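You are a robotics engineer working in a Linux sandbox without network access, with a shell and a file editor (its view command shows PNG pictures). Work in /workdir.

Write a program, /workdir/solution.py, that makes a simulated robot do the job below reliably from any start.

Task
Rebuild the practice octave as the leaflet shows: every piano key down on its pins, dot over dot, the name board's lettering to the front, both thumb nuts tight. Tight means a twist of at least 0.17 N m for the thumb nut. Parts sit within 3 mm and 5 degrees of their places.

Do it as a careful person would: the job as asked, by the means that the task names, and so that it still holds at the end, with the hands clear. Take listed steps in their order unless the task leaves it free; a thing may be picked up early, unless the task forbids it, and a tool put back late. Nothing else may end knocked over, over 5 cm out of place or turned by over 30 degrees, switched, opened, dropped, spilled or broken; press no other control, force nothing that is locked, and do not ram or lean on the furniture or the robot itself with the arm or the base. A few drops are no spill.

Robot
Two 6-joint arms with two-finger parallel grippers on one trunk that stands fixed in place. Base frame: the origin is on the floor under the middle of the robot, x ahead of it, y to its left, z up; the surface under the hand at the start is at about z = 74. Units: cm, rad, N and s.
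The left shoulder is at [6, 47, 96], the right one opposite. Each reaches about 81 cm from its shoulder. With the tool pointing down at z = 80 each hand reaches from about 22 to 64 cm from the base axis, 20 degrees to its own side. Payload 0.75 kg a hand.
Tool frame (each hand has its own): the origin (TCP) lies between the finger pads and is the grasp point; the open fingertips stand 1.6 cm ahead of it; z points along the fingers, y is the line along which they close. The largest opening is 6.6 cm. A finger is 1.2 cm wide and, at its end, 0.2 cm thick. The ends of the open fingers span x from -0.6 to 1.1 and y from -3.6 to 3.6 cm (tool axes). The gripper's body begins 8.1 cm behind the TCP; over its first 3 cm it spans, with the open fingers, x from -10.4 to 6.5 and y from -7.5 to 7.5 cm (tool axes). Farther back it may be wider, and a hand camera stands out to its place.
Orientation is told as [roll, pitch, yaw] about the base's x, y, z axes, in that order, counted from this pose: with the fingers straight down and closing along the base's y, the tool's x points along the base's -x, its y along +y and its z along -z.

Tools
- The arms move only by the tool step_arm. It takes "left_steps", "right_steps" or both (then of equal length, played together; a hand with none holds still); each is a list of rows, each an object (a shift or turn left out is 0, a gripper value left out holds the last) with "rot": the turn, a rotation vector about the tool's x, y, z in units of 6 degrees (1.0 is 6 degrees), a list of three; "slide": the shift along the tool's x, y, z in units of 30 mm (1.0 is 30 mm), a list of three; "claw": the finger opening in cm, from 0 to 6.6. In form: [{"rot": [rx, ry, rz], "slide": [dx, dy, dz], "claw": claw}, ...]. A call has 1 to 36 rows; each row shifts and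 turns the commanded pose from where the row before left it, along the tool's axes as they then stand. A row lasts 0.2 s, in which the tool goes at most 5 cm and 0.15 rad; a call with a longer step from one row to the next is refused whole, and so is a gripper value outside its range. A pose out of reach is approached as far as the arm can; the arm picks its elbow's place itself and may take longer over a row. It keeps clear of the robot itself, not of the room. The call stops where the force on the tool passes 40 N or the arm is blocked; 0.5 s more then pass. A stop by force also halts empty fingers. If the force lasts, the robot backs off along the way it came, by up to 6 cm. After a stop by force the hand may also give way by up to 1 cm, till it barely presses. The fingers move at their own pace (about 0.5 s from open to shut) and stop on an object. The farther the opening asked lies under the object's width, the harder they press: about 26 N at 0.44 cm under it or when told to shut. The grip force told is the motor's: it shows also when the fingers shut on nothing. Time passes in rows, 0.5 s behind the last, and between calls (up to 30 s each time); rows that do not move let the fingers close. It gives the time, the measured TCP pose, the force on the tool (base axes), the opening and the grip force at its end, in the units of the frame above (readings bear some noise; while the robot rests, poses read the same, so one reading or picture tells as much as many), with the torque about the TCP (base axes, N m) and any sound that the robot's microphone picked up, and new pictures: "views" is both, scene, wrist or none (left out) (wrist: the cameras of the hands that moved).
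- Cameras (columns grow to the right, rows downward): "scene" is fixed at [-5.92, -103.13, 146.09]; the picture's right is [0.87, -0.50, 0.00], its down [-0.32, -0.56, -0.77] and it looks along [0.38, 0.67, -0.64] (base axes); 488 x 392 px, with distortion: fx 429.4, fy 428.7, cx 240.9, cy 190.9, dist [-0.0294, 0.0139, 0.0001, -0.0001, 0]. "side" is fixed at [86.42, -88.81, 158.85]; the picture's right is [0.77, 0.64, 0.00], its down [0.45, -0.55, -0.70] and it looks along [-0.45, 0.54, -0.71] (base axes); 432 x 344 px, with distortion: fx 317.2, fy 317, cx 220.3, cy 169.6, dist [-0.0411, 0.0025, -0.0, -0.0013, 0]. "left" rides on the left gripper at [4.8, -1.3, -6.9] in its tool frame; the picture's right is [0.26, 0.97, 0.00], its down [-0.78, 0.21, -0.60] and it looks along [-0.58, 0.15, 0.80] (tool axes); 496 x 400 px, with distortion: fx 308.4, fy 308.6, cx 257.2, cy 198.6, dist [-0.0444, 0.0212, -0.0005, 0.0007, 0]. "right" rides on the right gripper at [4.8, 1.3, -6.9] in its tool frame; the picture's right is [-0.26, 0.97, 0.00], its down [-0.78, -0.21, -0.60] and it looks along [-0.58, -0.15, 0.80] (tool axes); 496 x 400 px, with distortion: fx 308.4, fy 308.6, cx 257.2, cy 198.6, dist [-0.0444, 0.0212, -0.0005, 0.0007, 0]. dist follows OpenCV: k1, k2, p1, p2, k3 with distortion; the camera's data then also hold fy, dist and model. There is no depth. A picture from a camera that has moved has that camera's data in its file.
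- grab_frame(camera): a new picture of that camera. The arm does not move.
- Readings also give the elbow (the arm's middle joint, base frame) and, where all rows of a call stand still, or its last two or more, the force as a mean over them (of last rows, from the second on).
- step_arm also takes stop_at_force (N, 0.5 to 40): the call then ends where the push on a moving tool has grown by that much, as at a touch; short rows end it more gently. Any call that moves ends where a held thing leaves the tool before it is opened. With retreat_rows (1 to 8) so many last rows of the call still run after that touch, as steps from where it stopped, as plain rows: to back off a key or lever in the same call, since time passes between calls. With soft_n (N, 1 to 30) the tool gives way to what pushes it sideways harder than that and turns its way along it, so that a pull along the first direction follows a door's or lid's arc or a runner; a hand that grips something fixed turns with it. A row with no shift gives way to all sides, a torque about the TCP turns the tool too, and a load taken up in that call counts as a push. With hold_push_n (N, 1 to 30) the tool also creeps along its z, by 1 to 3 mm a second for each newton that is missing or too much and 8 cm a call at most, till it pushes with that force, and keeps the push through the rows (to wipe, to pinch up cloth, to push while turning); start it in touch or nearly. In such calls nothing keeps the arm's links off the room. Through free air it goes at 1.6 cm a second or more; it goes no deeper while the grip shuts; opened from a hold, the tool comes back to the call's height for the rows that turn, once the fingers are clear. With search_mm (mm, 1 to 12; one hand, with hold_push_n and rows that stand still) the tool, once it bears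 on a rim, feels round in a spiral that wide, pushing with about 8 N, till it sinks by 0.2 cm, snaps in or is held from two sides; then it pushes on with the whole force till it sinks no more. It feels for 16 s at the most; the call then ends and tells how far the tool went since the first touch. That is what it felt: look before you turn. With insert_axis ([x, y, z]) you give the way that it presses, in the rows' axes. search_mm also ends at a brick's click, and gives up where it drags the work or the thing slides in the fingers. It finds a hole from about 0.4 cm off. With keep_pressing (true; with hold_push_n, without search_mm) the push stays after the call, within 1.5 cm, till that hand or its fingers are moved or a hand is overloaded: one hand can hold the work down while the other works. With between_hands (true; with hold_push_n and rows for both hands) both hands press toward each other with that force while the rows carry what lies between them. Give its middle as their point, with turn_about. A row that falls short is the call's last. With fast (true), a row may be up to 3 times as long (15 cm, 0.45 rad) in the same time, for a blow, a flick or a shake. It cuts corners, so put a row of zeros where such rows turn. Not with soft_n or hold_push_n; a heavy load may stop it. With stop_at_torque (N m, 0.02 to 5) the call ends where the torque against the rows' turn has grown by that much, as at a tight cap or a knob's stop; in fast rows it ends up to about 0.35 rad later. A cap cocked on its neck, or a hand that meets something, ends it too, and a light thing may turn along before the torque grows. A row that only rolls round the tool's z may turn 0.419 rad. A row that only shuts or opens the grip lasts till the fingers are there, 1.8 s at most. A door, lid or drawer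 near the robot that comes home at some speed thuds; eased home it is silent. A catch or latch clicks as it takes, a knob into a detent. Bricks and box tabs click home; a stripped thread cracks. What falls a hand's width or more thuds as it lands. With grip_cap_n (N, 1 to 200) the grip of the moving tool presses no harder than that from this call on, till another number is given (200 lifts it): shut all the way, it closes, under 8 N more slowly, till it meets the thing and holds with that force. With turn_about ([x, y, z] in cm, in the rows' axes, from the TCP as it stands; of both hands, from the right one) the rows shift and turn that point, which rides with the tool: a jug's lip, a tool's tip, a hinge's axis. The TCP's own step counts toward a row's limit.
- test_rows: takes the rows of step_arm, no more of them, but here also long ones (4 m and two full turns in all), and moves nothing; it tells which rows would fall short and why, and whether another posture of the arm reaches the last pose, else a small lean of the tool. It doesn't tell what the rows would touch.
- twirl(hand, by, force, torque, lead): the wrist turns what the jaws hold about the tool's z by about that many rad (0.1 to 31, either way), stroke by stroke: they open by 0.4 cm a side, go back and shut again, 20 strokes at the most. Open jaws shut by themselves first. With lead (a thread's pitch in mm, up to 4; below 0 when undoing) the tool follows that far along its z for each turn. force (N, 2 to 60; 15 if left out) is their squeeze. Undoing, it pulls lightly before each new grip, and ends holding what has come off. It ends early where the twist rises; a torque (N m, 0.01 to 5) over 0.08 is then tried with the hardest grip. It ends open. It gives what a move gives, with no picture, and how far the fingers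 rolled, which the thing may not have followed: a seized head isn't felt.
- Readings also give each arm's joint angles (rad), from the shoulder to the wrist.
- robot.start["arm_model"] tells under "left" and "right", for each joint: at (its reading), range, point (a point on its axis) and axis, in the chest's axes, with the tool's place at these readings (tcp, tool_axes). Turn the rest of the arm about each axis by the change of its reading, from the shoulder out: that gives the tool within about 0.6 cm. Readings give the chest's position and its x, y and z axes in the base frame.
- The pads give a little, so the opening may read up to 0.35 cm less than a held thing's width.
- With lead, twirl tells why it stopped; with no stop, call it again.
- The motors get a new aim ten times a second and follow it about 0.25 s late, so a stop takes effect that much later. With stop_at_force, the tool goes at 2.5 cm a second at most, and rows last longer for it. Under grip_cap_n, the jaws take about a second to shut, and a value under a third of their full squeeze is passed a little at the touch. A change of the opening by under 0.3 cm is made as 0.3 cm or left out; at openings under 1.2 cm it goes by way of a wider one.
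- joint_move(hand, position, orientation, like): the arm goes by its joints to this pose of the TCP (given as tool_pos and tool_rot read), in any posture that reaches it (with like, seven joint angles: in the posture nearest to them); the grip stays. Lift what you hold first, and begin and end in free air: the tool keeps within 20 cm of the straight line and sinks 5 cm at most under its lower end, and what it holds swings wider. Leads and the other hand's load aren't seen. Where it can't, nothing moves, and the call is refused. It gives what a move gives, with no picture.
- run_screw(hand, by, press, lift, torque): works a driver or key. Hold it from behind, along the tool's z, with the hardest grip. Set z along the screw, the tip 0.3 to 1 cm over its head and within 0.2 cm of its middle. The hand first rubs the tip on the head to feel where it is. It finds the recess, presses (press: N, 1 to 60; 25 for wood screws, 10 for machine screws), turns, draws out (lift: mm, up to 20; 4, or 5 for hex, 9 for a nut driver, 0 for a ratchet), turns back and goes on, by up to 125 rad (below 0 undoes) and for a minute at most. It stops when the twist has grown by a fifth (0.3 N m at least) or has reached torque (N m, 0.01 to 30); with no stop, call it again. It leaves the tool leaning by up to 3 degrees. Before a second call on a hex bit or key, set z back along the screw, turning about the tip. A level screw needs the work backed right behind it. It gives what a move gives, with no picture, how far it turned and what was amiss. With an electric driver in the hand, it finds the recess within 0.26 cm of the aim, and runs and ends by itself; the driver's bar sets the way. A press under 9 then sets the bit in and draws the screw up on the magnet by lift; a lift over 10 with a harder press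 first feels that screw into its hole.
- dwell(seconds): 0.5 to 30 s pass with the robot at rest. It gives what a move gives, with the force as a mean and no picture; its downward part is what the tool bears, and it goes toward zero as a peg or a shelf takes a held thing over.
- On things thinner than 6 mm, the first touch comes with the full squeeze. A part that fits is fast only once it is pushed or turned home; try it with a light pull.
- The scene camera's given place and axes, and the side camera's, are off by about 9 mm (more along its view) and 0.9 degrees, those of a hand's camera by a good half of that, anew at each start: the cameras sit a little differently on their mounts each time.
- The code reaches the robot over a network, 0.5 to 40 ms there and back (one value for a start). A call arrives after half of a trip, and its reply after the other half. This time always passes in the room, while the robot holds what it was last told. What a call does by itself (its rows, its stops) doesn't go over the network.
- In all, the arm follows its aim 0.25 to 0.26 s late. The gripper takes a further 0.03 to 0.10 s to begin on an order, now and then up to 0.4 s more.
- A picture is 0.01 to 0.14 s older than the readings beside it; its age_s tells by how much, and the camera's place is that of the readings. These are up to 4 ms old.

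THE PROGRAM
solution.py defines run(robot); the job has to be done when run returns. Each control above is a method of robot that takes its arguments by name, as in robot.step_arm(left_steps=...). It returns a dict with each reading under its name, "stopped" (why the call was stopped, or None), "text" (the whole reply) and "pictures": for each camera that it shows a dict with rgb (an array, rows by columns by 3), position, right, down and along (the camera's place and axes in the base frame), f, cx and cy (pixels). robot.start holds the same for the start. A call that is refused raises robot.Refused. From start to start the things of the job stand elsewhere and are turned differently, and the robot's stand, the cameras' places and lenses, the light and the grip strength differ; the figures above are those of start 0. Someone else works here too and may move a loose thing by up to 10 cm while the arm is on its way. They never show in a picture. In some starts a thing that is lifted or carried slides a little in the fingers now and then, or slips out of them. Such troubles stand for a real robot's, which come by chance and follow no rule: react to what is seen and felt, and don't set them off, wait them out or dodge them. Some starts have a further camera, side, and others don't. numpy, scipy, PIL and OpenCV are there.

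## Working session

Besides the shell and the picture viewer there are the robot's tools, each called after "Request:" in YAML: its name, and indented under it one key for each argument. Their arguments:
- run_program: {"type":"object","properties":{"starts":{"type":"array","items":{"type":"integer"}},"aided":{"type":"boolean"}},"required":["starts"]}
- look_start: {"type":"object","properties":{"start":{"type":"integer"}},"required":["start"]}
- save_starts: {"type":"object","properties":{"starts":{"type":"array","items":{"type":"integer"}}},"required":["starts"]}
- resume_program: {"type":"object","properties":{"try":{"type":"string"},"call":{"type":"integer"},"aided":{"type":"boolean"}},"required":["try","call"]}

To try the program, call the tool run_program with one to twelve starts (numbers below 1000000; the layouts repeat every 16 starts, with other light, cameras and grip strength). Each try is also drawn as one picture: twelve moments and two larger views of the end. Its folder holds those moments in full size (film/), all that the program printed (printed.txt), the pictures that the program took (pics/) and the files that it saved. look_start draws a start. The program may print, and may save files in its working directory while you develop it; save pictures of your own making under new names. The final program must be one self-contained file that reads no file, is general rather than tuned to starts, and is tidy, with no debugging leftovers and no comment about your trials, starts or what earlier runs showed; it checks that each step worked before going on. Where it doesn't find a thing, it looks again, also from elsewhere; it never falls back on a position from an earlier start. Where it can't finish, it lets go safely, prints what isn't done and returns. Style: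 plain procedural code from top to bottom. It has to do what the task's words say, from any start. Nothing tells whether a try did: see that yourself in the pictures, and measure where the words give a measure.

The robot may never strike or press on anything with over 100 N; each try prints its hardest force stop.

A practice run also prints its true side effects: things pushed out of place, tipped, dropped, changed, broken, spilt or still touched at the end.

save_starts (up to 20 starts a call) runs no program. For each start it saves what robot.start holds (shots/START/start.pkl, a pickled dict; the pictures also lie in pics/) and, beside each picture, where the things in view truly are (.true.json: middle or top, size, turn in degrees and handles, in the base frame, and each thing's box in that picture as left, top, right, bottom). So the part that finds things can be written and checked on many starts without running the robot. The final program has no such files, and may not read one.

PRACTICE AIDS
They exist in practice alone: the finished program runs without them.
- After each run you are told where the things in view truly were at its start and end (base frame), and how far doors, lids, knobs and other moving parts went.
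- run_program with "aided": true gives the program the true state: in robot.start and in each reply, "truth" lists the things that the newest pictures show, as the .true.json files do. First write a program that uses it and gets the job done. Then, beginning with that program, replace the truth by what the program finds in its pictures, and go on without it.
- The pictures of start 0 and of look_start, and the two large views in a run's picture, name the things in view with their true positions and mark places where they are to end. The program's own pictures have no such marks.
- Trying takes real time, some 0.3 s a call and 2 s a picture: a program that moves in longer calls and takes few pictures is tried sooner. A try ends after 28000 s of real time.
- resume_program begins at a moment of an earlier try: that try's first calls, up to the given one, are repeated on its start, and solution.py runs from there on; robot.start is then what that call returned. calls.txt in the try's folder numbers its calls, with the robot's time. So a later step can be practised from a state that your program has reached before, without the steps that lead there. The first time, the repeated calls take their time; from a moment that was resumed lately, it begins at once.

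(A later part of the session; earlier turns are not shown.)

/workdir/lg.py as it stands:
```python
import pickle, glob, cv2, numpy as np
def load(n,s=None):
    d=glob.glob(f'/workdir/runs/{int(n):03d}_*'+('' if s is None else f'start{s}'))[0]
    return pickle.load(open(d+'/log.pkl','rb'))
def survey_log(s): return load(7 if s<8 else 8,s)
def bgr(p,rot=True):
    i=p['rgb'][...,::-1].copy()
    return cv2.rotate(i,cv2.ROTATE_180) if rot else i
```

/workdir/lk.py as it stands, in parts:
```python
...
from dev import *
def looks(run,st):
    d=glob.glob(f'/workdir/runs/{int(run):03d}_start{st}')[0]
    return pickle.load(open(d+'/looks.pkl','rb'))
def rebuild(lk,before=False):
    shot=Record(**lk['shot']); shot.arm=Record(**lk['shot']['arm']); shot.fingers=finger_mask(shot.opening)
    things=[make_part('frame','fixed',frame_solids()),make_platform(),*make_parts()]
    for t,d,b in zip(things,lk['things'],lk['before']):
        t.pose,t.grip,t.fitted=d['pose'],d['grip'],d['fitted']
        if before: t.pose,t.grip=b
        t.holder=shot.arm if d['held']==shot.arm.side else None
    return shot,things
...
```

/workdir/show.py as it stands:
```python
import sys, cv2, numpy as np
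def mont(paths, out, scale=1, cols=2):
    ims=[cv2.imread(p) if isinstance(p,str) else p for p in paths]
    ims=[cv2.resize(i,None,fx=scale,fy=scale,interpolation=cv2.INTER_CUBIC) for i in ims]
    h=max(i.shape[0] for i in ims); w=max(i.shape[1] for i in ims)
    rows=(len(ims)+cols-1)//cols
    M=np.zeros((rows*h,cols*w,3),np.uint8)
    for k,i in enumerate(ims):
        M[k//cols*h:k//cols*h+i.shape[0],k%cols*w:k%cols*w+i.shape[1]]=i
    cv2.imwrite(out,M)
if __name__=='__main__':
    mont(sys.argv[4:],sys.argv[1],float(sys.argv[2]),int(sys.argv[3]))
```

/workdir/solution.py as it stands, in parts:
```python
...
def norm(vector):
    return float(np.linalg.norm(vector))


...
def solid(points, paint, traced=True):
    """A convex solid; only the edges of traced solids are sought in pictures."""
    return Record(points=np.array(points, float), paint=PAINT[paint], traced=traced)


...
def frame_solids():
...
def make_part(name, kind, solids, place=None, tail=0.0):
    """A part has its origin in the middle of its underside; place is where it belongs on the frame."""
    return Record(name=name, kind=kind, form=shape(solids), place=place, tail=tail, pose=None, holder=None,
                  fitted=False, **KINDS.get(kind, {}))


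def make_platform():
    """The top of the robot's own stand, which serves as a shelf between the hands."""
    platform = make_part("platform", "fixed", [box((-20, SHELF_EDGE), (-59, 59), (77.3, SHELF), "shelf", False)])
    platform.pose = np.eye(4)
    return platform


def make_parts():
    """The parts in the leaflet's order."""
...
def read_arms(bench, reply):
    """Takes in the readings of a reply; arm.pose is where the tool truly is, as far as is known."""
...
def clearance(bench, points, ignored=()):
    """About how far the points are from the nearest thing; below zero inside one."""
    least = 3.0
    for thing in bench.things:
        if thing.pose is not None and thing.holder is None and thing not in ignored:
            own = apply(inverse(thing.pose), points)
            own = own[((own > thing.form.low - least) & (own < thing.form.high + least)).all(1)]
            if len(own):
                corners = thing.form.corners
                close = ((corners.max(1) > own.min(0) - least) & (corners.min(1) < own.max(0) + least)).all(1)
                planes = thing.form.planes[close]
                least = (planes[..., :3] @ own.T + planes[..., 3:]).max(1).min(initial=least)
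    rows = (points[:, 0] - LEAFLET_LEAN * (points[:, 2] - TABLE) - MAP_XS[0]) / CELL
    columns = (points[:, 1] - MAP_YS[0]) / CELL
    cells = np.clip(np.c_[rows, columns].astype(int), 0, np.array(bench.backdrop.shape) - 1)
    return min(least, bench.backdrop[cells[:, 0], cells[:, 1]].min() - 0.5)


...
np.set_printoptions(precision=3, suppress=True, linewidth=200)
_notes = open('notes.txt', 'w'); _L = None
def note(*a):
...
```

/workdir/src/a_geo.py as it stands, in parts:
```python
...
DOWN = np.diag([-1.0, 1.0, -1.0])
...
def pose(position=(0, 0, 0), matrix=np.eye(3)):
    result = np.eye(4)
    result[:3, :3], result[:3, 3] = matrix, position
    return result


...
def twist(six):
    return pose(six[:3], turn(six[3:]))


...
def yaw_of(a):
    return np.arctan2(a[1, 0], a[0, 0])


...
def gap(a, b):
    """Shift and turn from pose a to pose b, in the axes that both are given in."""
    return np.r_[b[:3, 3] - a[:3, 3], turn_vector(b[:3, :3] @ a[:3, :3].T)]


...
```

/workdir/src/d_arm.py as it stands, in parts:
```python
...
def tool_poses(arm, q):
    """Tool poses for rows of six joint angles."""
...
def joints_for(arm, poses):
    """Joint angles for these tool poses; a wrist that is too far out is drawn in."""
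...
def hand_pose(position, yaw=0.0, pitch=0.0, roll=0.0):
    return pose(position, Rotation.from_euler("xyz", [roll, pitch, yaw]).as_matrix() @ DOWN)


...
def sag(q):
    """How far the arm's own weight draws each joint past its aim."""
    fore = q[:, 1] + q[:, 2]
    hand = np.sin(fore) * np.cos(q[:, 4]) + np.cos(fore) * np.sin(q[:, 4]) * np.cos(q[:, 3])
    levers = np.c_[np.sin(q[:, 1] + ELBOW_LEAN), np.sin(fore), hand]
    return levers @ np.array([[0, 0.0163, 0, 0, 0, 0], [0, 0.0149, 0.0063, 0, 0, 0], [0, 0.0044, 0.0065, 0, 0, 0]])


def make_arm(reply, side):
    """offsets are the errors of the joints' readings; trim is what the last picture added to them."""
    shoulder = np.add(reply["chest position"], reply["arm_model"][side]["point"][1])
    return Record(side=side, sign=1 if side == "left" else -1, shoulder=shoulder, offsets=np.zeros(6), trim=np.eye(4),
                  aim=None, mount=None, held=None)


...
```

View /workdir/tmp/b.png

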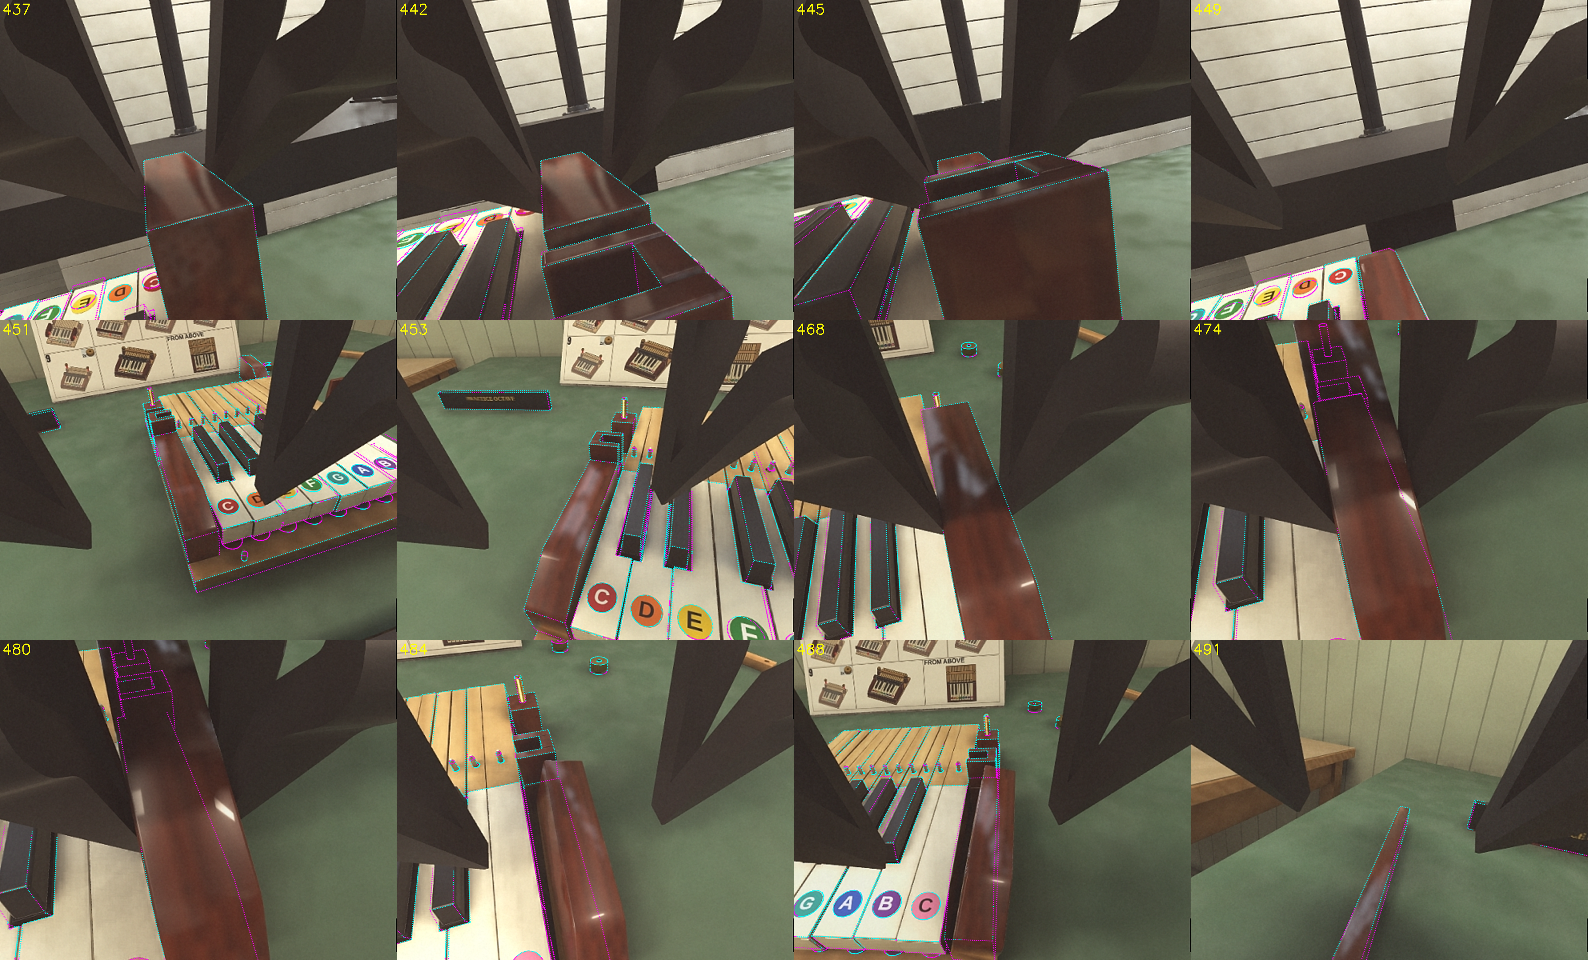

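View /workdir/tmp/a.png

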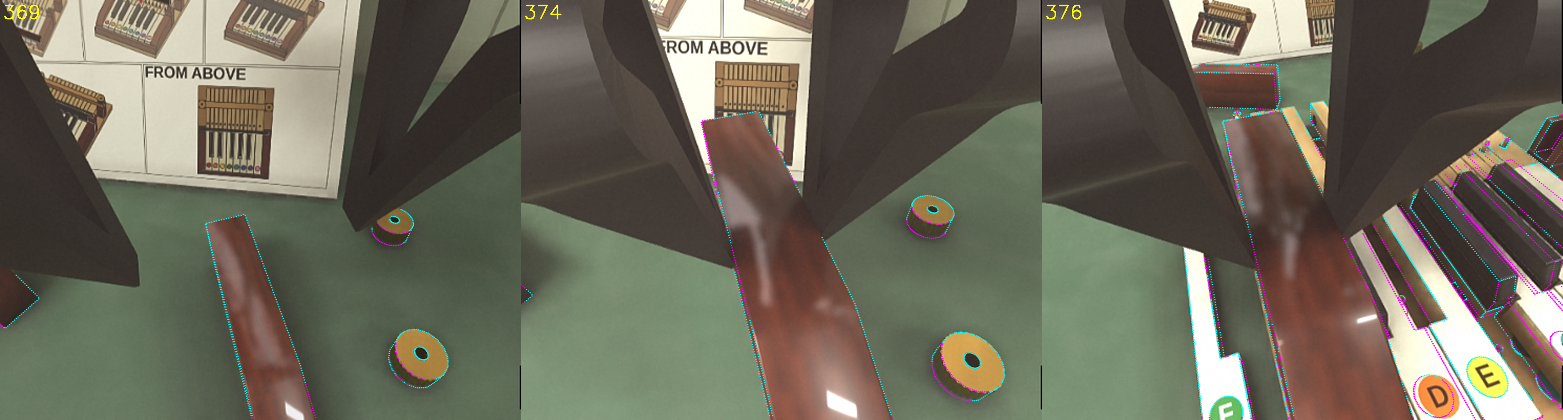

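```bash
cd /workdir && cat > calls.py <<'E'
import sys; from lg import *
np.set_printoptions(precision=3,suppress=True,linewidth=200)
s,L=load(sys.argv[1],sys.argv[2])
for n in range(int(sys.argv[3]),min(int(sys.argv[4]),len(L))+1):
    e=L[n-1]; r=e['r']; side=[k for k in ('left','right') if k+'_steps' in e['args'] or e['args'].get('hand')==k][0]
    rows=e['args'].get(side+'_steps',[]); sl=sum((np.array(x.get('slide',[0,0,0]))*3 for x in rows),np.zeros(3))
    extra=[l for l in r['text'].split('\n') if not l.startswith(('left_','right_','chest','time_s','left joints','right joints'))]
    print(n,e['name'][:5],side[0],len(rows),sl.round(2),r[side+'_tool_pos'],r[side+'_tool_rot'],'F',r[side+'_contact_force'],'M',r[side+'_moment'],r[side+'_grip_width'],*( [r[side+'_joint angles']] if len(sys.argv)>5 else []),*extra)
E
python calls.py 12 11 454 480 j; python calls.py 12 9 375 379
```

```text
454 step_ r 14 [-25.87 -28.92   3.4 ] [62.66, -30.69, 85.82] [-0.024, -0.026, -0.117] F [6.5, 2.5, -0.5] M [-0.07, -0.02, 0.0] 6.6 [0.291, 1.023, 0.0, 0.574, -0.033, 1.532, 0.408]
455 step_ r 1 [0. 0. 0.] [62.66, -30.69, 85.83] [-0.024, -0.026, -0.117] F [2.0, 1.2, -1.3] M [-0.05, -0.09, -0.02] 6.6 [0.291, 1.023, 0.0, 0.574, -0.033, 1.532, 0.408]
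456 step_ r 5 [0.   0.07 5.25] [62.78, -30.72, 81.04] [-0.026, -0.031, -0.11] F [-16.8, -5.5, -0.4] M [0.06, -0.16, 0.0] 4.0 [0.291, 1.058, 0.0, 0.665, -0.037, 1.401, 0.408]
457 step_ r 4 [ 0.07 -0.02  0.31] [62.74, -30.72, 80.19] [-0.031, -0.03, -0.11] F [-6.2, -1.6, -1.9] M [-0.04, -0.21, 0.02] 4.0 [0.293, 1.068, 0.0, 0.672, -0.04, 1.388, 0.41]
458 step_ r 4 [ 0.02 -0.03 -0.26] [62.93, -30.74, 80.76] [-0.024, -0.037, -0.112] F [14.2, 4.1, 0.4] M [-0.05, 0.12, -0.02] 4.0 [0.29, 1.061, 0.0, 0.668, -0.037, 1.388, 0.408]
459 step_ r 4 [ 0.11 -0.03  0.03] [62.58, -30.69, 80.42] [-0.031, -0.023, -0.108] F [5.7, 1.8, -1.4] M [-0.01, 0.16, -0.04] 4.0 [0.293, 1.065, 0.0, 0.672, -0.038, 1.396, 0.407]
460 step_ r 5 [0.01 0.04 1.59] [62.63, -30.74, 78.78] [-0.031, -0.025, -0.108] F [5.6, 1.8, -0.5] M [0.02, 0.21, -0.03] 4.0 [0.291, 1.086, 0.0, 0.688, -0.038, 1.36, 0.407]
461 step_ r 4 [ 0.01 -0.02 -0.07] [62.9, -30.9, 79.1] [-0.028, -0.035, -0.108] F [-3.5, -2.1, -0.9] M [0.08, -0.15, 0.0] 4.0 [0.29, 1.082, 0.0, 0.682, -0.038, 1.358, 0.405]
462 step_ r 4 [0.09 0.04 0.03] [62.63, -30.72, 78.83] [-0.028, -0.025, -0.108] F [-5.1, -1.0, -1.0] M [-0.07, -0.05, -0.03] 4.0 [0.291, 1.084, 0.0, 0.686, -0.035, 1.361, 0.407]
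463 step_ r 4 [-0.03 -0.   -0.03] [62.84, -30.69, 79.24] [-0.026, -0.028, -0.108] F [-16.3, -5.1, -1.8] M [0.07, -0.2, -0.01] 4.0 [0.291, 1.084, 0.0, 0.674, -0.035, 1.368, 0.407]
464 step_ r 1 [0. 0. 0.] [62.88, -30.67, 79.25] [-0.023, -0.035, -0.108] F [-3.4, 0.6, 0.7] M [0.03, -0.3, 0.03] 2.3 [0.291, 1.08, 0.0, 0.682, -0.035, 1.358, 0.407]
465 step_ r 6 [-0.32 -0.06 -5.17] [62.88, -30.69, 83.87] [-0.024, -0.037, -0.112] F [17.9, 5.1, 0.0] M [0.0, 0.23, 0.02] 2.3 [0.291, 1.031, 0.0, 0.623, -0.037, 1.464, 0.407]
466 step_ r 1 [0. 0. 0.] [62.87, -30.7, 83.77] [-0.024, -0.037, -0.112] F [18.9, 4.6, -0.2] M [-0.01, 0.23, 0.02] 2.3 [0.291, 1.031, 0.0, 0.627, -0.037, 1.463, 0.407]
467 step_ r 15 [29.81 -0.95 -4.42] [32.91, -30.62, 87.61] [-0.011, -0.037, 0.073] F [-2.5, -0.3, -2.4] M [0.13, -0.03, -0.02] 2.3 [0.564, 0.038, 0.0, 2.182, -0.033, 0.895, 0.508]
468 step_ r 1 [0. 0. 0.] [32.93, -30.62, 87.62] [-0.012, -0.037, 0.075] F [-0.9, -2.1, -1.9] M [0.1, 0.01, 0.0] 2.3 [0.564, 0.038, 0.0, 2.182, -0.035, 0.895, 0.51]
469 step_ r 4 [-0.03 -0.02  0.47] [32.95, -30.6, 87.11] [-0.012, -0.026, 0.073] F [-4.3, -2.8, -2.4] M [0.05, -0.21, 0.06] 2.3 [0.56, 0.056, 0.0, 2.182, -0.028, 0.888, 0.504]
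470 step_ r 6 [0.13 0.11 4.81] [33.22, -30.44, 83.24] [0.002, -0.04, 0.079] F [-8.4, -5.8, 17.5] M [-0.05, 0.13, -0.05] 2.34 [0.557, 0.148, 0.0, 2.225, -0.024, 0.731, 0.494]
471 step_ r 4 [ 0.17 -0.05  0.74] [33.25, -30.39, 82.7] [-0.002, -0.038, 0.078] F [-6.8, -3.6, 16.7] M [0.17, -0.06, -0.02] 2.32 [0.56, 0.166, 0.0, 2.227, -0.028, 0.717, 0.503]
472 step_ r 4 [ 0.17 -0.05  0.2 ] [33.25, -30.38, 82.64] [0.004, -0.036, 0.075] F [-1.7, -0.5, 22.5] M [-0.11, 0.41, -0.07] 2.32 [0.555, 0.166, 0.0, 2.227, -0.019, 0.714, 0.494]
473 step_ r 4 [ 0.17 -0.07  0.13] [32.98, -30.37, 82.18] [-0.007, -0.024, 0.082] F [-4.8, -0.7, 13.2] M [0.06, -0.17, 0.07] 2.3 [0.564, 0.18, 0.0, 2.227, -0.026, 0.716, 0.501]
474 step_ r 1 [0. 0. 0.] [32.98, -30.37, 82.18] [-0.007, -0.024, 0.082] F [-5.7, -2.0, 13.0] M [0.05, -0.17, 0.0] 2.3 [0.564, 0.18, 0.0, 2.227, -0.026, 0.716, 0.501]
475 step_ r 4 [ 0.17 -0.07  0.36] [32.98, -30.37, 82.14] [0.002, -0.037, 0.075] F [-3.3, -0.8, 22.1] M [-0.23, 0.39, 0.06] 2.32 [0.562, 0.175, 0.0, 2.239, -0.023, 0.695, 0.504]
476 step_ r 4 [ 0.07 -0.08  0.05] [32.97, -30.35, 82.03] [0.002, -0.038, 0.069] F [-1.3, -0.5, 18.2] M [-0.09, 0.32, 0.05] 2.32 [0.564, 0.176, 0.0, 2.241, -0.026, 0.689, 0.513]
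477 step_ r 4 [ 0.05 -0.1   0.02] [32.89, -30.43, 81.96] [0.004, -0.035, 0.07] F [-2.0, 1.7, 16.8] M [-0.21, 0.06, 0.14] 2.32 [0.56, 0.178, 0.0, 2.244, -0.021, 0.689, 0.506]
478 step_ r 4 [ 0.02 -0.05  0.  ] [32.88, -30.44, 81.95] [0.001, -0.035, 0.066] F [-2.9, -0.1, 17.6] M [0.07, 0.17, 0.06] 2.32 [0.562, 0.178, 0.0, 2.244, -0.024, 0.689, 0.513]
479 step_ r 7 [ 0.08 -0.02  1.4 ] [32.97, -30.43, 80.71] [0.003, -0.04, 0.072] F [-3.5, -0.1, 17.6] M [0.06, -0.2, 0.06] 2.32 [0.56, 0.213, 0.0, 2.253, -0.024, 0.641, 0.508]
480 step_ r 1 [0. 0. 0.] [32.96, -30.44, 80.71] [0.003, -0.039, 0.072] F [-4.4, 0.7, 16.6] M [0.08, -0.2, 0.07] 2.32 [0.56, 0.213, 0.0, 2.253, -0.024, 0.641, 0.508]
375 step_ r 14 [22.65 26.5  -8.28] [32.6, -4.17, 87.29] [-0.039, -0.168, 0.007] F [3.3, 6.0, -0.5] M [-0.24, 0.12, -0.05] 2.3
376 step_ r 1 [0. 0. 0.] [32.61, -4.16, 87.29] [-0.037, -0.168, 0.007] F [2.5, 6.7, -0.7] M [-0.2, 0.14, -0.02] 2.3
377 step_ r 4 [-0.37  0.05  0.53] [33.15, -4.07, 86.73] [-0.045, -0.141, 0.0] F [3.7, 7.5, -0.2] M [-0.19, 0.18, 0.0] 2.3
378 step_ r 6 [0.69 0.22 4.69] [32.92, -3.81, 83.81] [-0.027, -0.145, -0.002] F [-7.5, -10.0, 11.5] M [-0.04, 0.04, -0.1] 2.3
379 step_ r 4 [ 0.2  -0.21  1.51] [32.89, -3.59, 83.78] [-0.017, -0.146, 0.004] F [1.6, 3.2, 3.7] M [-0.05, 0.14, -0.04] 2.3 stops so far: 1, the hardest at 44 N stopped in row 4 (right hand): the force on the tool passed its limit at 44 N (the readings are from after the stop); the commanded pose is now the measured one
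```

```bash
cd /workdir && cat > rec.py <<'E'
class Record:
    def __init__(self, **fields):
        self.__dict__.update(fields)
E
python - <<'E'
from lg import *
import glob
F=[]
for d in ['011_start3','012_start9','012_start11']:
    s,L=pickle.load(open(f'runs/{d}/log.pkl','rb'))
    for n,e in enumerate(L[:370]):
        for side in ('left','right'):
            if side+'_steps' in e['args']: F.append([*e['r'][side+'_contact_force'],n])
F=np.array(F); print(np.percentile(F[:,2],[0,1,5,50,95,99,100])); print(F[np.argsort(-F[:,2])[:8]])
E
cat runs/012_start11/calls.txt | sed -n '425,432p'
```

```text
[-5.  -4.4 -3.1 -1.2  0.6  1.4  2.8]
[[  4.  -10.3   2.8  33. ]
 [  3.   -2.6   2.4  28. ]
 [  2.8  -3.1   2.   31. ]
 [  2.5  -1.    1.9  65. ]
 [  2.5   0.2   1.9  38. ]
 [  4.6   1.8   1.8  11. ]
 [  4.1  -3.6   1.5  26. ]
 [ 11.3  10.6   1.5  59. ]]
425 717.0 s step_arm
426 717.7 s step_arm
427 720.1 s step_arm
428 720.8 s step_arm
429 725.3 s step_arm
430 726.1 s step_arm
431 727.8 s step_arm
432 729.3 s step_arm
```

```bash
cd /workdir && cat > shim.py <<'E'


import pickle as _pickle, traceback as _tb, time as _time, os as _os, sys as _sys
_sys.path.insert(0, '/workdir')
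from rec import Record
np.set_printoptions(precision=3, suppress=True, linewidth=200)
_notes = open('notes.txt', 'w'); _L = None
def note(*a):
    print(f'[{_L.n} t={_L.t:.0f}]', *[round(float(x), 2) if isinstance(x, (float, np.floating)) else x for x in a], file=_notes, flush=True)
class _Log:
    def __init__(s, robot):
        s.r = robot; s.start = robot.start; s.Refused = robot.Refused; s.log = []; s.tag = ''; s.n = 0; s.t = 0; s.looks = []; s.out = open('log.pk', 'wb')
        _pickle.dump(robot.start, s.out)
    def __getattr__(s, name):
        f = getattr(s.r, name)
        def g(**k):
            t = _time.time(); r = f(**k); s.t = r.get('time_s', s.t); s.n += 1
            _pickle.dump(dict(n=s.n, name=name, args=k, r={**r, 'pictures': {}}, tag=s.tag, real=(t, _time.time())), s.out); s.out.flush()
            extra = [l for l in r['text'].split('\n') if not l.startswith(('left_', 'right_', 'chest', 'time_s', 'left joints', 'right joints', 'truth'))]
            if extra: note('   !', *extra)
            return r
        return g
def _thing(t): return dict(pose=t.pose, grip=getattr(t, 'grip', None), held=t.holder.side if t.holder else None, fitted=t.fitted, place=t.place)
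def _keep(bench, shot, before, spreads):
    d = dict(vars(shot)); d['arm'] = {k: v for k, v in vars(shot.arm).items() if k != 'held'}; d.pop('fingers')
    p = dict(d['picture']); p['rgb'] = cv2.imencode('.jpg', p['rgb'], [cv2.IMWRITE_JPEG_QUALITY, 97, cv2.IMWRITE_JPEG_SAMPLING_FACTOR, cv2.IMWRITE_JPEG_SAMPLING_FACTOR_444])[1]; d['picture'] = p
    with open('looks.pk', 'ab') as f:
        _pickle.dump(dict(n=_L.n, shot=d, before=before, spreads={bench.things.index(t): v for t, v in spreads.items() if t in bench.things},
                          things=[_thing(t) for t in bench.things], truth=bench.reply.get('truth')), f)
_look, _snap, _inside = look, snap, []
def look(bench, arm, spreads, *a, **k):
    before = [(t.pose, getattr(t, 'grip', None)) for t in bench.things]
    _inside.append(1)
    try: m = _look(bench, arm, spreads, *a, **k)
    finally: _inside.pop()
    _keep(bench, bench.shot, before, spreads)
    return m
def snap(bench, arm):
    shot = _snap(bench, arm)
    if not _inside: _keep(bench, shot, [(t.pose, getattr(t, 'grip', None)) for t in bench.things], {})
    return shot
def checkpoint(bench):
    state = dict(n=_L.n, things=[{k: v for k, v in vars(t).items() if k in ('pose', 'grip', 'fitted', 'place', 'lettering_seen')} for t in bench.things],
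                 arms=[{k: v for k, v in vars(a).items() if k != 'held'} for a in bench.arms], held=[bench.things.index(a.held) if a.held else None for a in bench.arms],
                 backdrop=bench.backdrop.astype(np.float16))
    _pickle.dump(state, open(f'state_{_L.n}.pkl', 'wb')); note('checkpoint')
if RESUME:
    def set_up(robot):
        state = _pickle.load(open(RESUME, 'rb')); _L.n = state['n']
        bench = Record(robot=robot, arms=[Record(**a, held=None) for a in state['arms']], parts=make_parts(), frame=make_part("frame", "fixed", frame_solids()),
                       platform=make_platform(), backdrop=state['backdrop'].astype(float))
        bench.things = [bench.frame, bench.platform, *bench.parts]
        for t, d in zip(bench.things, state['things']):
            if t.kind not in ('black', 'cheek', 'nut') or norm(d['place'][:3, 3] - t.place[:3, 3]) < 1: d.pop('place')
            vars(t).update(d)
        for a, n in zip(bench.arms, state['held']):
            if n is not None: a.held = bench.things[n]; a.held.holder = a
        read_arms(bench, robot.start)
        return bench
    def survey(bench): pass
_run = run
def run(robot):
    global _L
    _L = _Log(robot)
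    try: _run(_L)
    except Exception: _tb.print_exc(); note(_tb.format_exc())
    note('cpu', _time.process_time())
E
cat > build.sh <<'E'
#!/bin/bash
# build.sh [main file] [resume state]: dev build with logging shim
cd /workdir; (cat src/*.py $1; echo "RESUME = '${2:+/workdir/$2}'"; cat shim.py) > solution.py; python -m py_compile solution.py
E
cat >> lg.py <<'E'
def stream(path):
    out=[]
    with open(path,'rb') as f:
        while True:
            try: out.append(pickle.load(f))
            except EOFError: return out
def rundir(n,s=None): return glob.glob(f'/workdir/runs/{int(n):03d}_*'+('' if s in (None,'-') else f'start{s}'))[0]
def calls(n,s=None):
    x=stream(rundir(n,s)+'/log.pk'); return x[0],x[1:]
def looks(n,s=None):
    K=stream(rundir(n,s)+'/looks.pk')
    for k in K: k['shot']['picture']['rgb']=cv2.imdecode(k['shot']['picture']['rgb'],1)
    return K
E
python - <<'E'
s=open('/workdir/lk.py').read()
a=s.index('def looks'); b=s.index('def rebuild'); s=s[:a]+'from lg import looks\n'+s[b:]
open('/workdir/lk.py','w').write(s)
s=open('/workdir/calls.py').read()
s=s.replace("s,L=load(sys.argv[1],sys.argv[2])\nfor n in range(int(sys.argv[3]),min(int(sys.argv[4]),len(L))+1):\n    e=L[n-1];","s,L=calls(sys.argv[1],sys.argv[2])\nfor e in L:\n    n=e['n']\n    if not int(sys.argv[3])<=n<=int(sys.argv[4]): continue\n   ")
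open('/workdir/calls.py','w').write(s)
# make a checkpoint for run 12 s11 at call 428 from its looks
import pickle,numpy as np,sys
sys.path.insert(0,'/workdir')
K=pickle.load(open('/workdir/runs/012_start11/looks.pkl','rb'))
print([k['n'] for k in K][-20:], K[0]['shot']['arm'].keys())
E
cat calls.py; du -sh runs/*/ | tail -4; df -h /workdir | tail -1
```

```text
[424, 426, 428, 430, 435, 437, 442, 445, 449, 451, 453, 455, 466, 468, 474, 480, 484, 486, 488, 491] dict_keys(['side', 'sign', 'shoulder', 'offsets', 'trim', 'aim', 'mount', 'read', 'joints', 'pose', 'opening', 'table_hue'])
import sys; from lg import *
np.set_printoptions(precision=3,suppress=True,linewidth=200)
s,L=calls(sys.argv[1],sys.argv[2])
for e in L:
    n=e['n']
    if not int(sys.argv[3])<=n<=int(sys.argv[4]): continue
    r=e['r']; side=[k for k in ('left','right') if k+'_steps' in e['args'] or e['args'].get('hand')==k][0]
    rows=e['args'].get(side+'_steps',[]); sl=sum((np.array(x.get('slide',[0,0,0]))*3 for x in rows),np.zeros(3))
    extra=[l for l in r['text'].split('\n') if not l.startswith(('left_','right_','chest','time_s','left joints','right joints'))]
    print(n,e['name'][:5],side[0],len(rows),sl.round(2),r[side+'_tool_pos'],r[side+'_tool_rot'],'F',r[side+'_contact_force'],'M',r[side+'_moment'],r[side+'_grip_width'],*( [r[side+'_joint angles']] if len(sys.argv)>5 else []),*extra)
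7.3M	runs/010_start3/
59M	runs/011_start3/
211M	runs/012_start11/
166M	runs/012_start9/
/dev/vda        252G  3.1G   79G   4% /
```

```bash
cd /workdir && cat > fit_sag4.py <<'E'
from dev import *
def data(s,L,side):
    arm=make_arm(s,side); b=Record(arms=[arm]); read_arms(b,s)
    cmd=hand_pose(arm.aim[:3,3]); out=[]
    for e in L:
        r=e['r']; rows=e['args'].get(side+'_steps')
        q0=arm.joints; read_arms(b,r)
        if not rows: continue
        P=[]
        for x in rows:
            cmd=cmd@twist(np.r_[np.array(x.get('slide',[0,0,0]))*3,np.array(x.get('rot',[0,0,0]))*np.radians(6)]); P.append(cmd)
        if r['stopped'] or 'reach' in r['text']: print('break',len(out),r['text'][-200:]); break
        if len(rows)<4 or r[side+'_contact_force'][2]>4 or len(rows)==36: continue
        Q=joints_for(arm,np.array(P))
        out.append(dict(q0=q0,q=arm.joints,cmd=Q[-1],lead=Q[-2]-Q[-1],n=len(rows),P=P[-1],read=arm.read,w=r[side+'_grip_width']))
    return arm,out
D={}
for d in ['011_start3','012_start9','012_start11']:
    s,L=pickle.load(open(f'runs/{d}/log.pkl','rb'))
    for side in ('right','left'):
        arm,o=data(s,L,side); D[d,side]=(arm,o)
pickle.dump(D,open('tmp/sag4.pkl','wb'))
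E
python fit_sag4.py; cat > fit_sag5.py <<'E'
from dev import *
D=pickle.load(open('tmp/sag4.pkl','rb'))
for k,(arm,o) in D.items():
    if len(o)<40: continue
    q=np.array([x['q'] for x in o]); c=np.array([x['cmd'] for x in o]); lead=np.array([x['lead'] for x in o]); q0=np.array([x['q0'] for x in o])
    err=q-c-sag(q); big=np.abs(q-q0)>0.02
    print(k,len(o))
    for j in range(6):
        A=np.c_[np.ones(len(q)),lead[:,j]*big[:,j],lead[:,j]*~big[:,j],sag(q)[:,j]]
        w=np.linalg.lstsq(A,err[:,j],rcond=None)[0]; r=err[:,j]-A@w
        print('  j',j,'bias %.4f lead-big %.2f lead-small %.2f sag %.2f'%tuple(w),'sd %.4f -> %.4f'%(err[:,j].std(),r.std()),'ac %.2f'%np.corrcoef(r[1:],r[:-1])[0,1], 'mean lead %.4f'%np.abs(lead[:,j]).mean())
E
python fit_sag5.py
```

```text
break 168 ]]
stops so far: 1, the hardest at 44 N
stopped in row 4 (right hand): the force on the tool passed its limit at 44 N (the readings are from after the stop); the commanded pose is now the measured one
('011_start3', 'right') 69
  j 0 bias -0.0003 lead-big 0.01 lead-small 0.18 sag 0.00 sd 0.0016 -> 0.0016 ac 0.31 mean lead 0.0017
  j 1 bias 0.0079 lead-big 0.03 lead-small -0.13 sag 0.03 sd 0.0057 -> 0.0055 ac 0.53 mean lead 0.0195
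  j 2 bias 0.0319 lead-big -0.56 lead-small -0.41 sag -5.60 sd 0.0107 -> 0.0091 ac 0.46 mean lead 0.0076
  j 3 bias 0.0022 lead-big -0.03 lead-small 0.24 sag 0.00 sd 0.0040 -> 0.0040 ac 0.53 mean lead 0.0018
  j 4 bias -0.0134 lead-big -0.77 lead-small -0.93 sag 0.00 sd 0.0071 -> 0.0067 ac 0.66 mean lead 0.0027
  j 5 bias -0.0030 lead-big 0.07 lead-small 0.08 sag 0.00 sd 0.0031 -> 0.0031 ac 0.19 mean lead 0.0024
('012_start9', 'right') 168
  j 0 bias 0.0012 lead-big 0.15 lead-small -0.13 sag 0.00 sd 0.0022 -> 0.0021 ac 0.21 mean lead 0.0018
  j 1 bias 0.0205 lead-big 0.10 lead-small -0.01 sag -0.61 sd 0.0063 -> 0.0056 ac 0.67 mean lead 0.0184
  j 2 bias 0.0032 lead-big -0.19 lead-small -0.15 sag 0.85 sd 0.0068 -> 0.0065 ac 0.54 mean lead 0.0076
  j 3 bias 0.0037 lead-big 0.17 lead-small 0.11 sag 0.00 sd 0.0065 -> 0.0065 ac 0.60 mean lead 0.0016
  j 4 bias -0.0228 lead-big -0.34 lead-small -0.12 sag 0.00 sd 0.0049 -> 0.0048 ac 0.35 mean lead 0.0028
  j 5 bias -0.0002 lead-big 0.95 lead-small 0.00 sag 0.00 sd 0.0073 -> 0.0071 ac 0.60 mean lead 0.0022
('012_start9', 'left') 46
  j 0 bias 0.0009 lead-big 0.89 lead-small -0.09 sag 0.00 sd 0.0029 -> 0.0024 ac 0.15 mean lead 0.0021
  j 1 bias 0.0013 lead-big -0.09 lead-small -0.06 sag 0.01 sd 0.0039 -> 0.0037 ac 0.74 mean lead 0.0183
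  j 2 bias -0.0088 lead-big -0.17 lead-small 0.25 sag 3.16 sd 0.0061 -> 0.0053 ac 0.51 mean lead 0.0075
  j 3 bias 0.0020 lead-big -0.09 lead-small -0.79 sag 0.00 sd 0.0051 -> 0.0049 ac 0.23 mean lead 0.0016
  j 4 bias -0.0174 lead-big -0.67 lead-small -0.29 sag 0.00 sd 0.0044 -> 0.0040 ac 0.10 mean lead 0.0026
  j 5 bias 0.0009 lead-big 1.04 lead-small -0.16 sag 0.00 sd 0.0049 -> 0.0045 ac 0.29 mean lead 0.0022
('012_start11', 'right') 226
  j 0 bias -0.0004 lead-big 0.02 lead-small -0.01 sag 0.00 sd 0.0025 -> 0.0025 ac 0.53 mean lead 0.0018
  j 1 bias 0.0037 lead-big 0.05 lead-small -0.02 sag 0.10 sd 0.0044 -> 0.0043 ac 0.50 mean lead 0.0184
  j 2 bias 0.0007 lead-big -0.02 lead-small -0.11 sag -0.57 sd 0.0101 -> 0.0101 ac 0.75 mean lead 0.0074
  j 3 bias 0.0010 lead-big 0.44 lead-small 0.03 sag 0.00 sd 0.0063 -> 0.0063 ac 0.64 mean lead 0.0018
  j 4 bias -0.0111 lead-big -0.11 lead-small -0.82 sag 0.00 sd 0.0077 -> 0.0076 ac 0.69 mean lead 0.0026
  j 5 bias -0.0011 lead-big 0.77 lead-small 0.29 sag 0.00 sd 0.0060 -> 0.0058 ac 0.53 mean lead 0.0025
('012_start11', 'left') 52
  j 0 bias 0.0002 lead-big 0.47 lead-small 0.05 sag 0.00 sd 0.0017 -> 0.0014 ac 0.09 mean lead 0.0020
  j 1 bias 0.0075 lead-big -0.00 lead-small -0.06 sag -0.18 sd 0.0053 -> 0.0052 ac 0.43 mean lead 0.0185
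  j 2 bias -0.0157 lead-big -0.26 lead-small 0.26 sag 3.30 sd 0.0076 -> 0.0065 ac 0.08 mean lead 0.0075
  j 3 bias 0.0032 lead-big 2.90 lead-small 0.30 sag 0.00 sd 0.0080 -> 0.0073 ac -0.08 mean lead 0.0016
  j 4 bias -0.0141 lead-big -0.57 lead-small -0.86 sag 0.00 sd 0.0051 -> 0.0048 ac 0.14 mean lead 0.0027
  j 5 bias -0.0005 lead-big 1.26 lead-small 0.54 sag 0.00 sd 0.0079 -> 0.0074 ac 0.14 mean lead 0.0024
```

```bash
cd /workdir && cat > fit_sag6.py <<'E'
from dev import *
D=pickle.load(open('tmp/sag4.pkl','rb'))
arm,o=D['012_start11','right']
for i,x in enumerate(o):
    if not 60<i<135: continue
    pred=tool_poses(arm,x['cmd'][None]+sag(x['q'][None]))[0]
    g=gap(pred,x['read']); 
    print(i,x['n'],x['read'][:3,3].round(1),round(yaw_of(x['read']@pose(matrix=DOWN)),2),g[:3].round(2),(g[3:]*1000).round(0),((x['q']-x['cmd']-sag(x['q'][None])[0])*1000).round(0),np.sign(x['lead'][1:3]),x['w'])
E
python fit_sag6.py
```

```text
61 8 [ 44.5 -18.1  80.6] 0.07 [ 0.22  0.2  -0.18] [  6. -10.   2.] [  1.   5.  -3.  -1. -14.   0.] [1. 1.] 1.14
62 7 [ 44.4 -18.1  86.6] 0.07 [ 0.04  0.12 -0.16] [ 5. -9.  2.] [  2.  -1.   7.  -1. -16.   1.] [-1. -1.] 1.54
63 9 [ 25.7 -16.8  87.7] 0.07 [ 0.08  0.19 -0.17] [ 10. -12.  -3.] [  4.   3.   5. -16. -18.  22.] [-1.  1.] 6.6
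64 7 [ 37.3 -19.3  87.5] 0.47 [ 0.12  0.16 -0.21] [ 2. -8.  2.] [  3.   6.   1.  -8. -13.   7.] [ 1. -1.] 6.6
65 13 [ 30.2 -52.5  99. ] 0.26 [-0.06  0.08 -0.44] [  4. -11.  -2.] [ -3.  -6.  20.   6. -24.  -1.] [-1. -1.] 6.6
66 19 [13.7 -4.3 92.7] -1.51 [ 0.06  0.21 -0.24] [ 7. -9.  4.] [  3.   4.   2.  -8. -14.   2.] [ 1. -1.] 6.6
67 5 [13.7 -4.3 87.2] -1.5 [-0.02  0.13 -0.28] [ 7. -7.  2.] [  4.   3.   6.  -7. -17.   5.] [1. 1.] 2.9
68 4 [13.8 -4.3 87.2] -1.5 [ 0.08  0.1  -0.25] [ 8. -7.  2.] [  1.   2.   6.  -7. -18.   3.] [ 1. -1.] 2.9
69 5 [13.8 -4.1 85.5] -1.5 [ 0.1   0.26 -0.27] [ 9. -8.  1.] [  2.   7.  -1.  -8. -16.   5.] [1. 1.] 2.9
70 6 [13.7 -4.2 90.5] -1.51 [ 0.    0.1  -0.28] [ 5. -6.  3.] [  3.   3.   6.  -6. -15.   2.] [-1. -1.] 1.14
71 18 [ 44.1 -20.8  84.7] 0.08 [-0.    0.19 -0.29] [ 4. -5.  6.] [  3.   4.   4.   1. -15.  -3.] [1. 1.] 1.14
72 4 [ 44.4 -20.9  84.4] 0.07 [ 0.13  0.12 -0.25] [ 9. -5.  1.] [ -1.   4.   3.   5. -16.  -5.] [ 1. -1.] 1.14
73 5 [ 44.2 -20.9  82.5] 0.07 [ 0.07  0.17 -0.28] [ 3. -3. -1.] [ 2.  7. -2.  1. -9.  3.] [1. 1.] 1.14
74 4 [ 44.3 -20.8  82.6] 0.07 [ 0.09  0.24 -0.28] [ 8. -6. -2.] [  2.   6.   0.   4. -15.   2.] [-1.  1.] 1.14
75 8 [ 44.3 -20.8  80.6] 0.08 [ 0.11  0.22 -0.25] [ 6. -6.  4.] [  2.   6.  -1.   1. -13.  -3.] [1. 1.] 1.14
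76 7 [ 44.3 -20.9  86.6] 0.08 [ 0.06  0.18 -0.26] [ 4. -4.  1.] [  2.   5.   2.   1. -12.   0.] [-1. -1.] 1.54
77 9 [ 25.7 -19.4  87.6] 0.08 [ 0.07  0.04 -0.24] [ 5. -6.  3.] [  0.   3.   7. -10. -17.   8.] [-1.  1.] 6.6
78 7 [ 37.4 -21.5  87.5] 0.44 [ 0.12  0.17 -0.21] [ 4. -5. -3.] [  2.   7.   0.  -5. -13.  10.] [ 1. -1.] 6.6
79 16 [ 41.3 -65.2  83.2] -0.03 [ 0.2   0.18 -0.49] [ 4. -6.  5.] [  3.  11.   3.   8. -17.  -7.] [ 1. -1.] 6.6
80 5 [ 41.2 -65.1  78. ] -0.03 [ 0.3   0.25 -0.47] [ 8. -7.  2.] [  4.  14.  -3.  15. -13.  -8.] [1. 1.] 2.9
81 4 [ 41.1 -65.2  78. ] -0.03 [ 0.27  0.14 -0.48] [ 4. -7.  1.] [  3.  14.  -3.   9. -15.  -4.] [-1.  1.] 2.9
82 5 [ 41.1 -65.   76.4] -0.02 [ 0.25  0.34 -0.44] [ 9. -6.  7.] [  5.  12.  -1.  16. -12. -14.] [1. 1.] 2.9
83 4 [ 41.1 -65.1  76.4] -0.03 [ 0.26  0.28 -0.41] [ 6. -7.  3.] [  5.  11.  -2.  13. -13.  -8.] [ 1. -1.] 2.9
84 6 [ 41.1 -65.2  81.3] -0.04 [ 0.22  0.24 -0.54] [ 9. -5.  2.] [  3.  14.  -0.  13. -14.  -7.] [-1. -1.] 1.14
85 18 [ 44.5 -23.5  84.6] 0.08 [ 0.28  0.16 -0.31] [ 6. -4.  7.] [ -2.  10.  -6.   4. -12. -10.] [1. 1.] 1.14
86 4 [ 44.5 -23.5  84.5] 0.07 [ 0.22  0.18 -0.16] [  4. -10.   3.] [  2.   4.  -2.  -2. -14.   0.] [1. 1.] 1.14
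87 5 [ 44.4 -23.5  82.5] 0.07 [ 0.2   0.22 -0.25] [ 8. -8.  0.] [  0.   7.  -2.   4. -16.  -2.] [1. 1.] 1.14
88 4 [ 44.4 -23.5  82.5] 0.08 [ 0.15  0.23 -0.23] [ 8. -4.  6.] [  1.   7.  -2.   6. -12.  -9.] [ 1. -1.] 1.14
89 8 [ 44.4 -23.5  80.4] 0.08 [ 0.16  0.2  -0.31] [ 5. -3.  3.] [  1.  10.  -5.   3. -10.  -3.] [1. 1.] 1.14
90 7 [ 44.4 -23.6  86.5] 0.07 [ 0.15  0.13 -0.15] [  7. -10.   3.] [  0.   1.   4.   1. -17.  -3.] [-1. -1.] 1.54
91 9 [ 25.8 -21.5  87.6] 0.07 [ 0.2   0.18 -0.29] [ 7. -6.  2.] [ -2.  10.   2.  -9. -20.   7.] [-1.  1.] 6.6
92 7 [ 37.3 -23.7  87.5] 0.42 [ 0.17  0.18 -0.27] [ 4. -3.  3.] [ -0.  10.  -2.   1. -13.  -2.] [ 1. -1.] 6.6
93 12 [35.8  6.8 82.9] 0.07 [ 0.06  0.13 -0.2 ] [ 2. -3.  5.] [ 0.  5. -3. -3. -7. -1.] [ 1. -1.] 6.6
94 5 [38.5  6.6 78.3] 0.07 [0.18 0.1  0.04] [ 4. -3. -0.] [-2.  4. -9. -1. -1. -2.] [ 1. -1.] 2.44
95 4 [38.4  6.7 78.1] 0.07 [ 0.01  0.18 -0.05] [ 5. -2.  4.] [ 1.  3. -4. -0. -6. -1.] [ 1. -1.] 2.44
96 5 [39.2  6.7 76.7] 0.07 [0.11 0.23 0.01] [ 8. -3.  1.] [ -0.   6. -12.   0.  -3.   0.] [ 1. -1.] 2.44
97 6 [39.2  6.7 81.4] 0.06 [ 0.06  0.12 -0.31] [ 7. -4.  1.] [  0.   3.   6.  -3. -16.   7.] [-1. -1.] 1.14
98 16 [ 43.5 -25.6  85.1] 0.09 [ 0.18  0.19 -0.36] [ 5. -4.  1.] [  1.  13.  -2. -13. -15.  16.] [1. 1.] 1.14
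99 4 [ 43.5 -25.8  84.9] 0.08 [ 0.21  0.14 -0.23] [ 7. -8. -1.] [ -1.   9.  -0. -17. -16.  20.] [1. 1.] 1.14
100 5 [ 43.3 -25.8  82.8] 0.09 [ 0.08  0.11 -0.35] [ 3. -2.  3.] [ -0.  11.  -0. -13. -13.  13.] [1. 1.] 1.14
101 4 [ 43.5 -25.7  83. ] 0.08 [ 0.2   0.21 -0.24] [ 9. -2. -3.] [ -1.  11.  -5.  -5. -12.  12.] [-1. -1.] 1.14
102 4 [ 43.4 -25.7  82.9] 0.09 [ 0.13  0.19 -0.29] [ 4. -3.  1.] [  1.  11.  -3. -14. -11.  16.] [1. 1.] 1.14
103 8 [ 43.4 -25.7  81. ] 0.08 [ 0.25  0.2  -0.08] [  7. -11.  -2.] [  1.   7.  -3. -28. -11.  33.] [1. 1.] 1.14
104 7 [ 43.6 -25.8  87.4] 0.08 [ 0.14  0.14 -0.05] [ 6. -8.  1.] [  0.   3.   1.  -9. -12.  11.] [-1. -1.] 1.54
105 9 [ 25.9 -23.9  87.7] 0.07 [ 0.27  0.22 -0.07] [ 11. -10.  -3.] [ -2.   5.  -0. -12. -17.  14.] [-1.  1.] 6.56
106 7 [ 37.2 -26.   87.4] 0.39 [ 0.06  0.07 -0.2 ] [ 3. -3. -3.] [  1.   5.   2.  -3. -11.   7.] [ 1. -1.] 6.56
107 9 [ 44.2 -46.1  83.2] 0.07 [ 0.19  0.16 -0.36] [ 5. -6.  3.] [  2.   9.   0.   5. -16.  -4.] [ 1. -1.] 6.56
108 5 [ 44.2 -46.   78. ] 0.07 [ 0.29  0.2  -0.36] [ 6. -8.  3.] [  2.  12.  -5.   7. -16.  -6.] [1. 1.] 3.86
109 5 [ 44.1 -46.   76.4] 0.07 [ 0.25  0.25 -0.27] [ 8. -7.  3.] [  2.   9.  -5.  12. -12. -11.] [1. 1.] 3.86
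110 6 [ 44.  -46.   81.3] 0.07 [ 0.13  0.2  -0.43] [ 6. -2.  1.] [  2.  12.  -2.   7. -13.  -3.] [-1. -1.] 2.16
111 11 [ 44.3 -28.1  84.8] 0.08 [ 0.14  0.11 -0.16] [ 7. -3.  1.] [-1.  4. -1.  5. -9. -5.] [1. 1.] 2.16
112 4 [ 44.4 -28.   84.4] 0.07 [ 0.13  0.19 -0.24] [ 5. -4. -2.] [  2.   7.  -2.   2. -11.   2.] [ 1. -1.] 2.16
113 5 [ 44.5 -28.   82.6] 0.08 [ 0.2   0.23 -0.17] [ 9. -6.  3.] [  0.   5.  -3.   7. -13.  -6.] [1. 1.] 2.16
114 4 [ 44.5 -28.   82.6] 0.08 [ 0.26  0.2  -0.17] [ 6. -8.  5.] [  1.   7.  -5.   2. -12.  -5.] [-1.  1.] 2.16
115 4 [ 44.4 -28.1  82.6] 0.07 [ 0.15  0.17 -0.19] [ 5. -4.  1.] [ 1.  6. -3.  3. -9. -1.] [-1.  1.] 2.16
116 8 [ 44.4 -28.   80.5] 0.07 [ 0.19  0.21 -0.17] [ 8. -4. -1.] [ 0.  6. -5.  6. -9. -2.] [1. 1.] 2.16
117 7 [ 44.4 -28.   86.6] 0.07 [ 0.17  0.25 -0.12] [ 9. -6.  5.] [  1.   4.  -2.   6. -11.  -8.] [-1. -1.] 2.56
118 9 [ 25.8 -26.4  87.6] 0.08 [ 0.19  0.08 -0.17] [13. -7.  2.] [ -6.   2.   7.  -6. -24.   3.] [-1.  1.] 6.56
119 7 [ 37.3 -28.1  87.6] 0.36 [ 0.16  0.15 -0.11] [ 7. -4.  2.] [ -1.   5.  -1.   5. -13.  -5.] [ 1. -1.] 6.56
120 12 [ 35.9 -58.7  83.3] -0.04 [ 0.23  0.19 -0.42] [10. -3.  5.] [  1.  15.  -2.  15. -11. -14.] [ 1. -1.] 6.56
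121 5 [ 35.8 -58.6  78. ] -0.05 [ 0.3   0.26 -0.4 ] [ 8. -4. -2.] [  5.  16.  -6.  16. -11.  -6.] [1. 1.] 2.84
122 5 [ 35.8 -58.6  76.4] -0.04 [ 0.32  0.3  -0.4 ] [ 8. -4. -0.] [  7.  16.  -6.  16. -11.  -6.] [1. 1.] 2.84
123 6 [ 36.  -58.7  81.4] -0.05 [ 0.43  0.2  -0.36] [  8. -10.   5.] [  4.  15.  -5.  16. -16. -12.] [-1. -1.] 1.12
124 19 [ 44.  -12.6  83.3] 0.07 [ 0.02 -0.01 -0.37] [1. 2. 5.] [-1.  6.  2.  2. -7. -7.] [1. 1.] 1.12
125 4 [ 44.4 -12.5  83.4] 0.06 [ 0.14  0.1  -0.17] [ 5. -2. -1.] [-1.  5. -4.  2. -6. -1.] [ 1. -1.] 1.12
126 4 [ 44.4 -12.4  82.6] 0.07 [ 0.19  0.2  -0.07] [ 5. -5.  2.] [ 0.  5. -7.  1. -5. -2.] [1. 1.] 1.12
127 4 [ 44.4 -12.4  82.5] 0.07 [ 0.19  0.18 -0.1 ] [ 5. -5.  1.] [ 0.  6. -7. -0. -6. -0.] [1. 1.] 1.12
128 8 [ 44.5 -12.4  80.5] 0.07 [ 0.28  0.2  -0.03] [ 7. -6.  1.] [ -1.   6. -10.   1.  -5.  -3.] [1. 1.] 1.12
129 7 [ 44.6 -12.4  86.6] 0.06 [ 0.19  0.12 -0.03] [ 9. -6. -1.] [ -2.   1.  -1.   2. -11.  -1.] [-1. -1.] 1.52
130 8 [ 29.5 -10.6  87.7] 0.07 [0.29 0.25 0.01] [14. -6.  1.] [ -4.   2.  -2.  -2. -16.   0.] [-1.  1.] 6.6
131 7 [ 39.  -13.5  87.5] 0.51 [ 0.24  0.1  -0.04] [ 8. -5. -0.] [ -3.   3.  -2.   1. -11.  -2.] [ 1. -1.] 6.6
132 15 [ 30.3 -52.5  99.1] 0.26 [ 0.12  0.07 -0.34] [ 5. -7.  2.] [ -1.   3.   9.   6. -18.  -4.] [-1. -1.] 6.6
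133 19 [13.8 -2.2 92.5] -1.51 [ 0.2  -0.04 -0.19] [ 2. -5.  5.] [ -3.  -0.   7.  -5. -10.  -6.] [ 1. -1.] 6.6
134 5 [14.  -2.1 87.3] -1.51 [ 0.3   0.14 -0.09] [ 9. -6. -0.] [ -4.   1.   1.  -5. -12.  -1.] [1. 1.] 2.8
```

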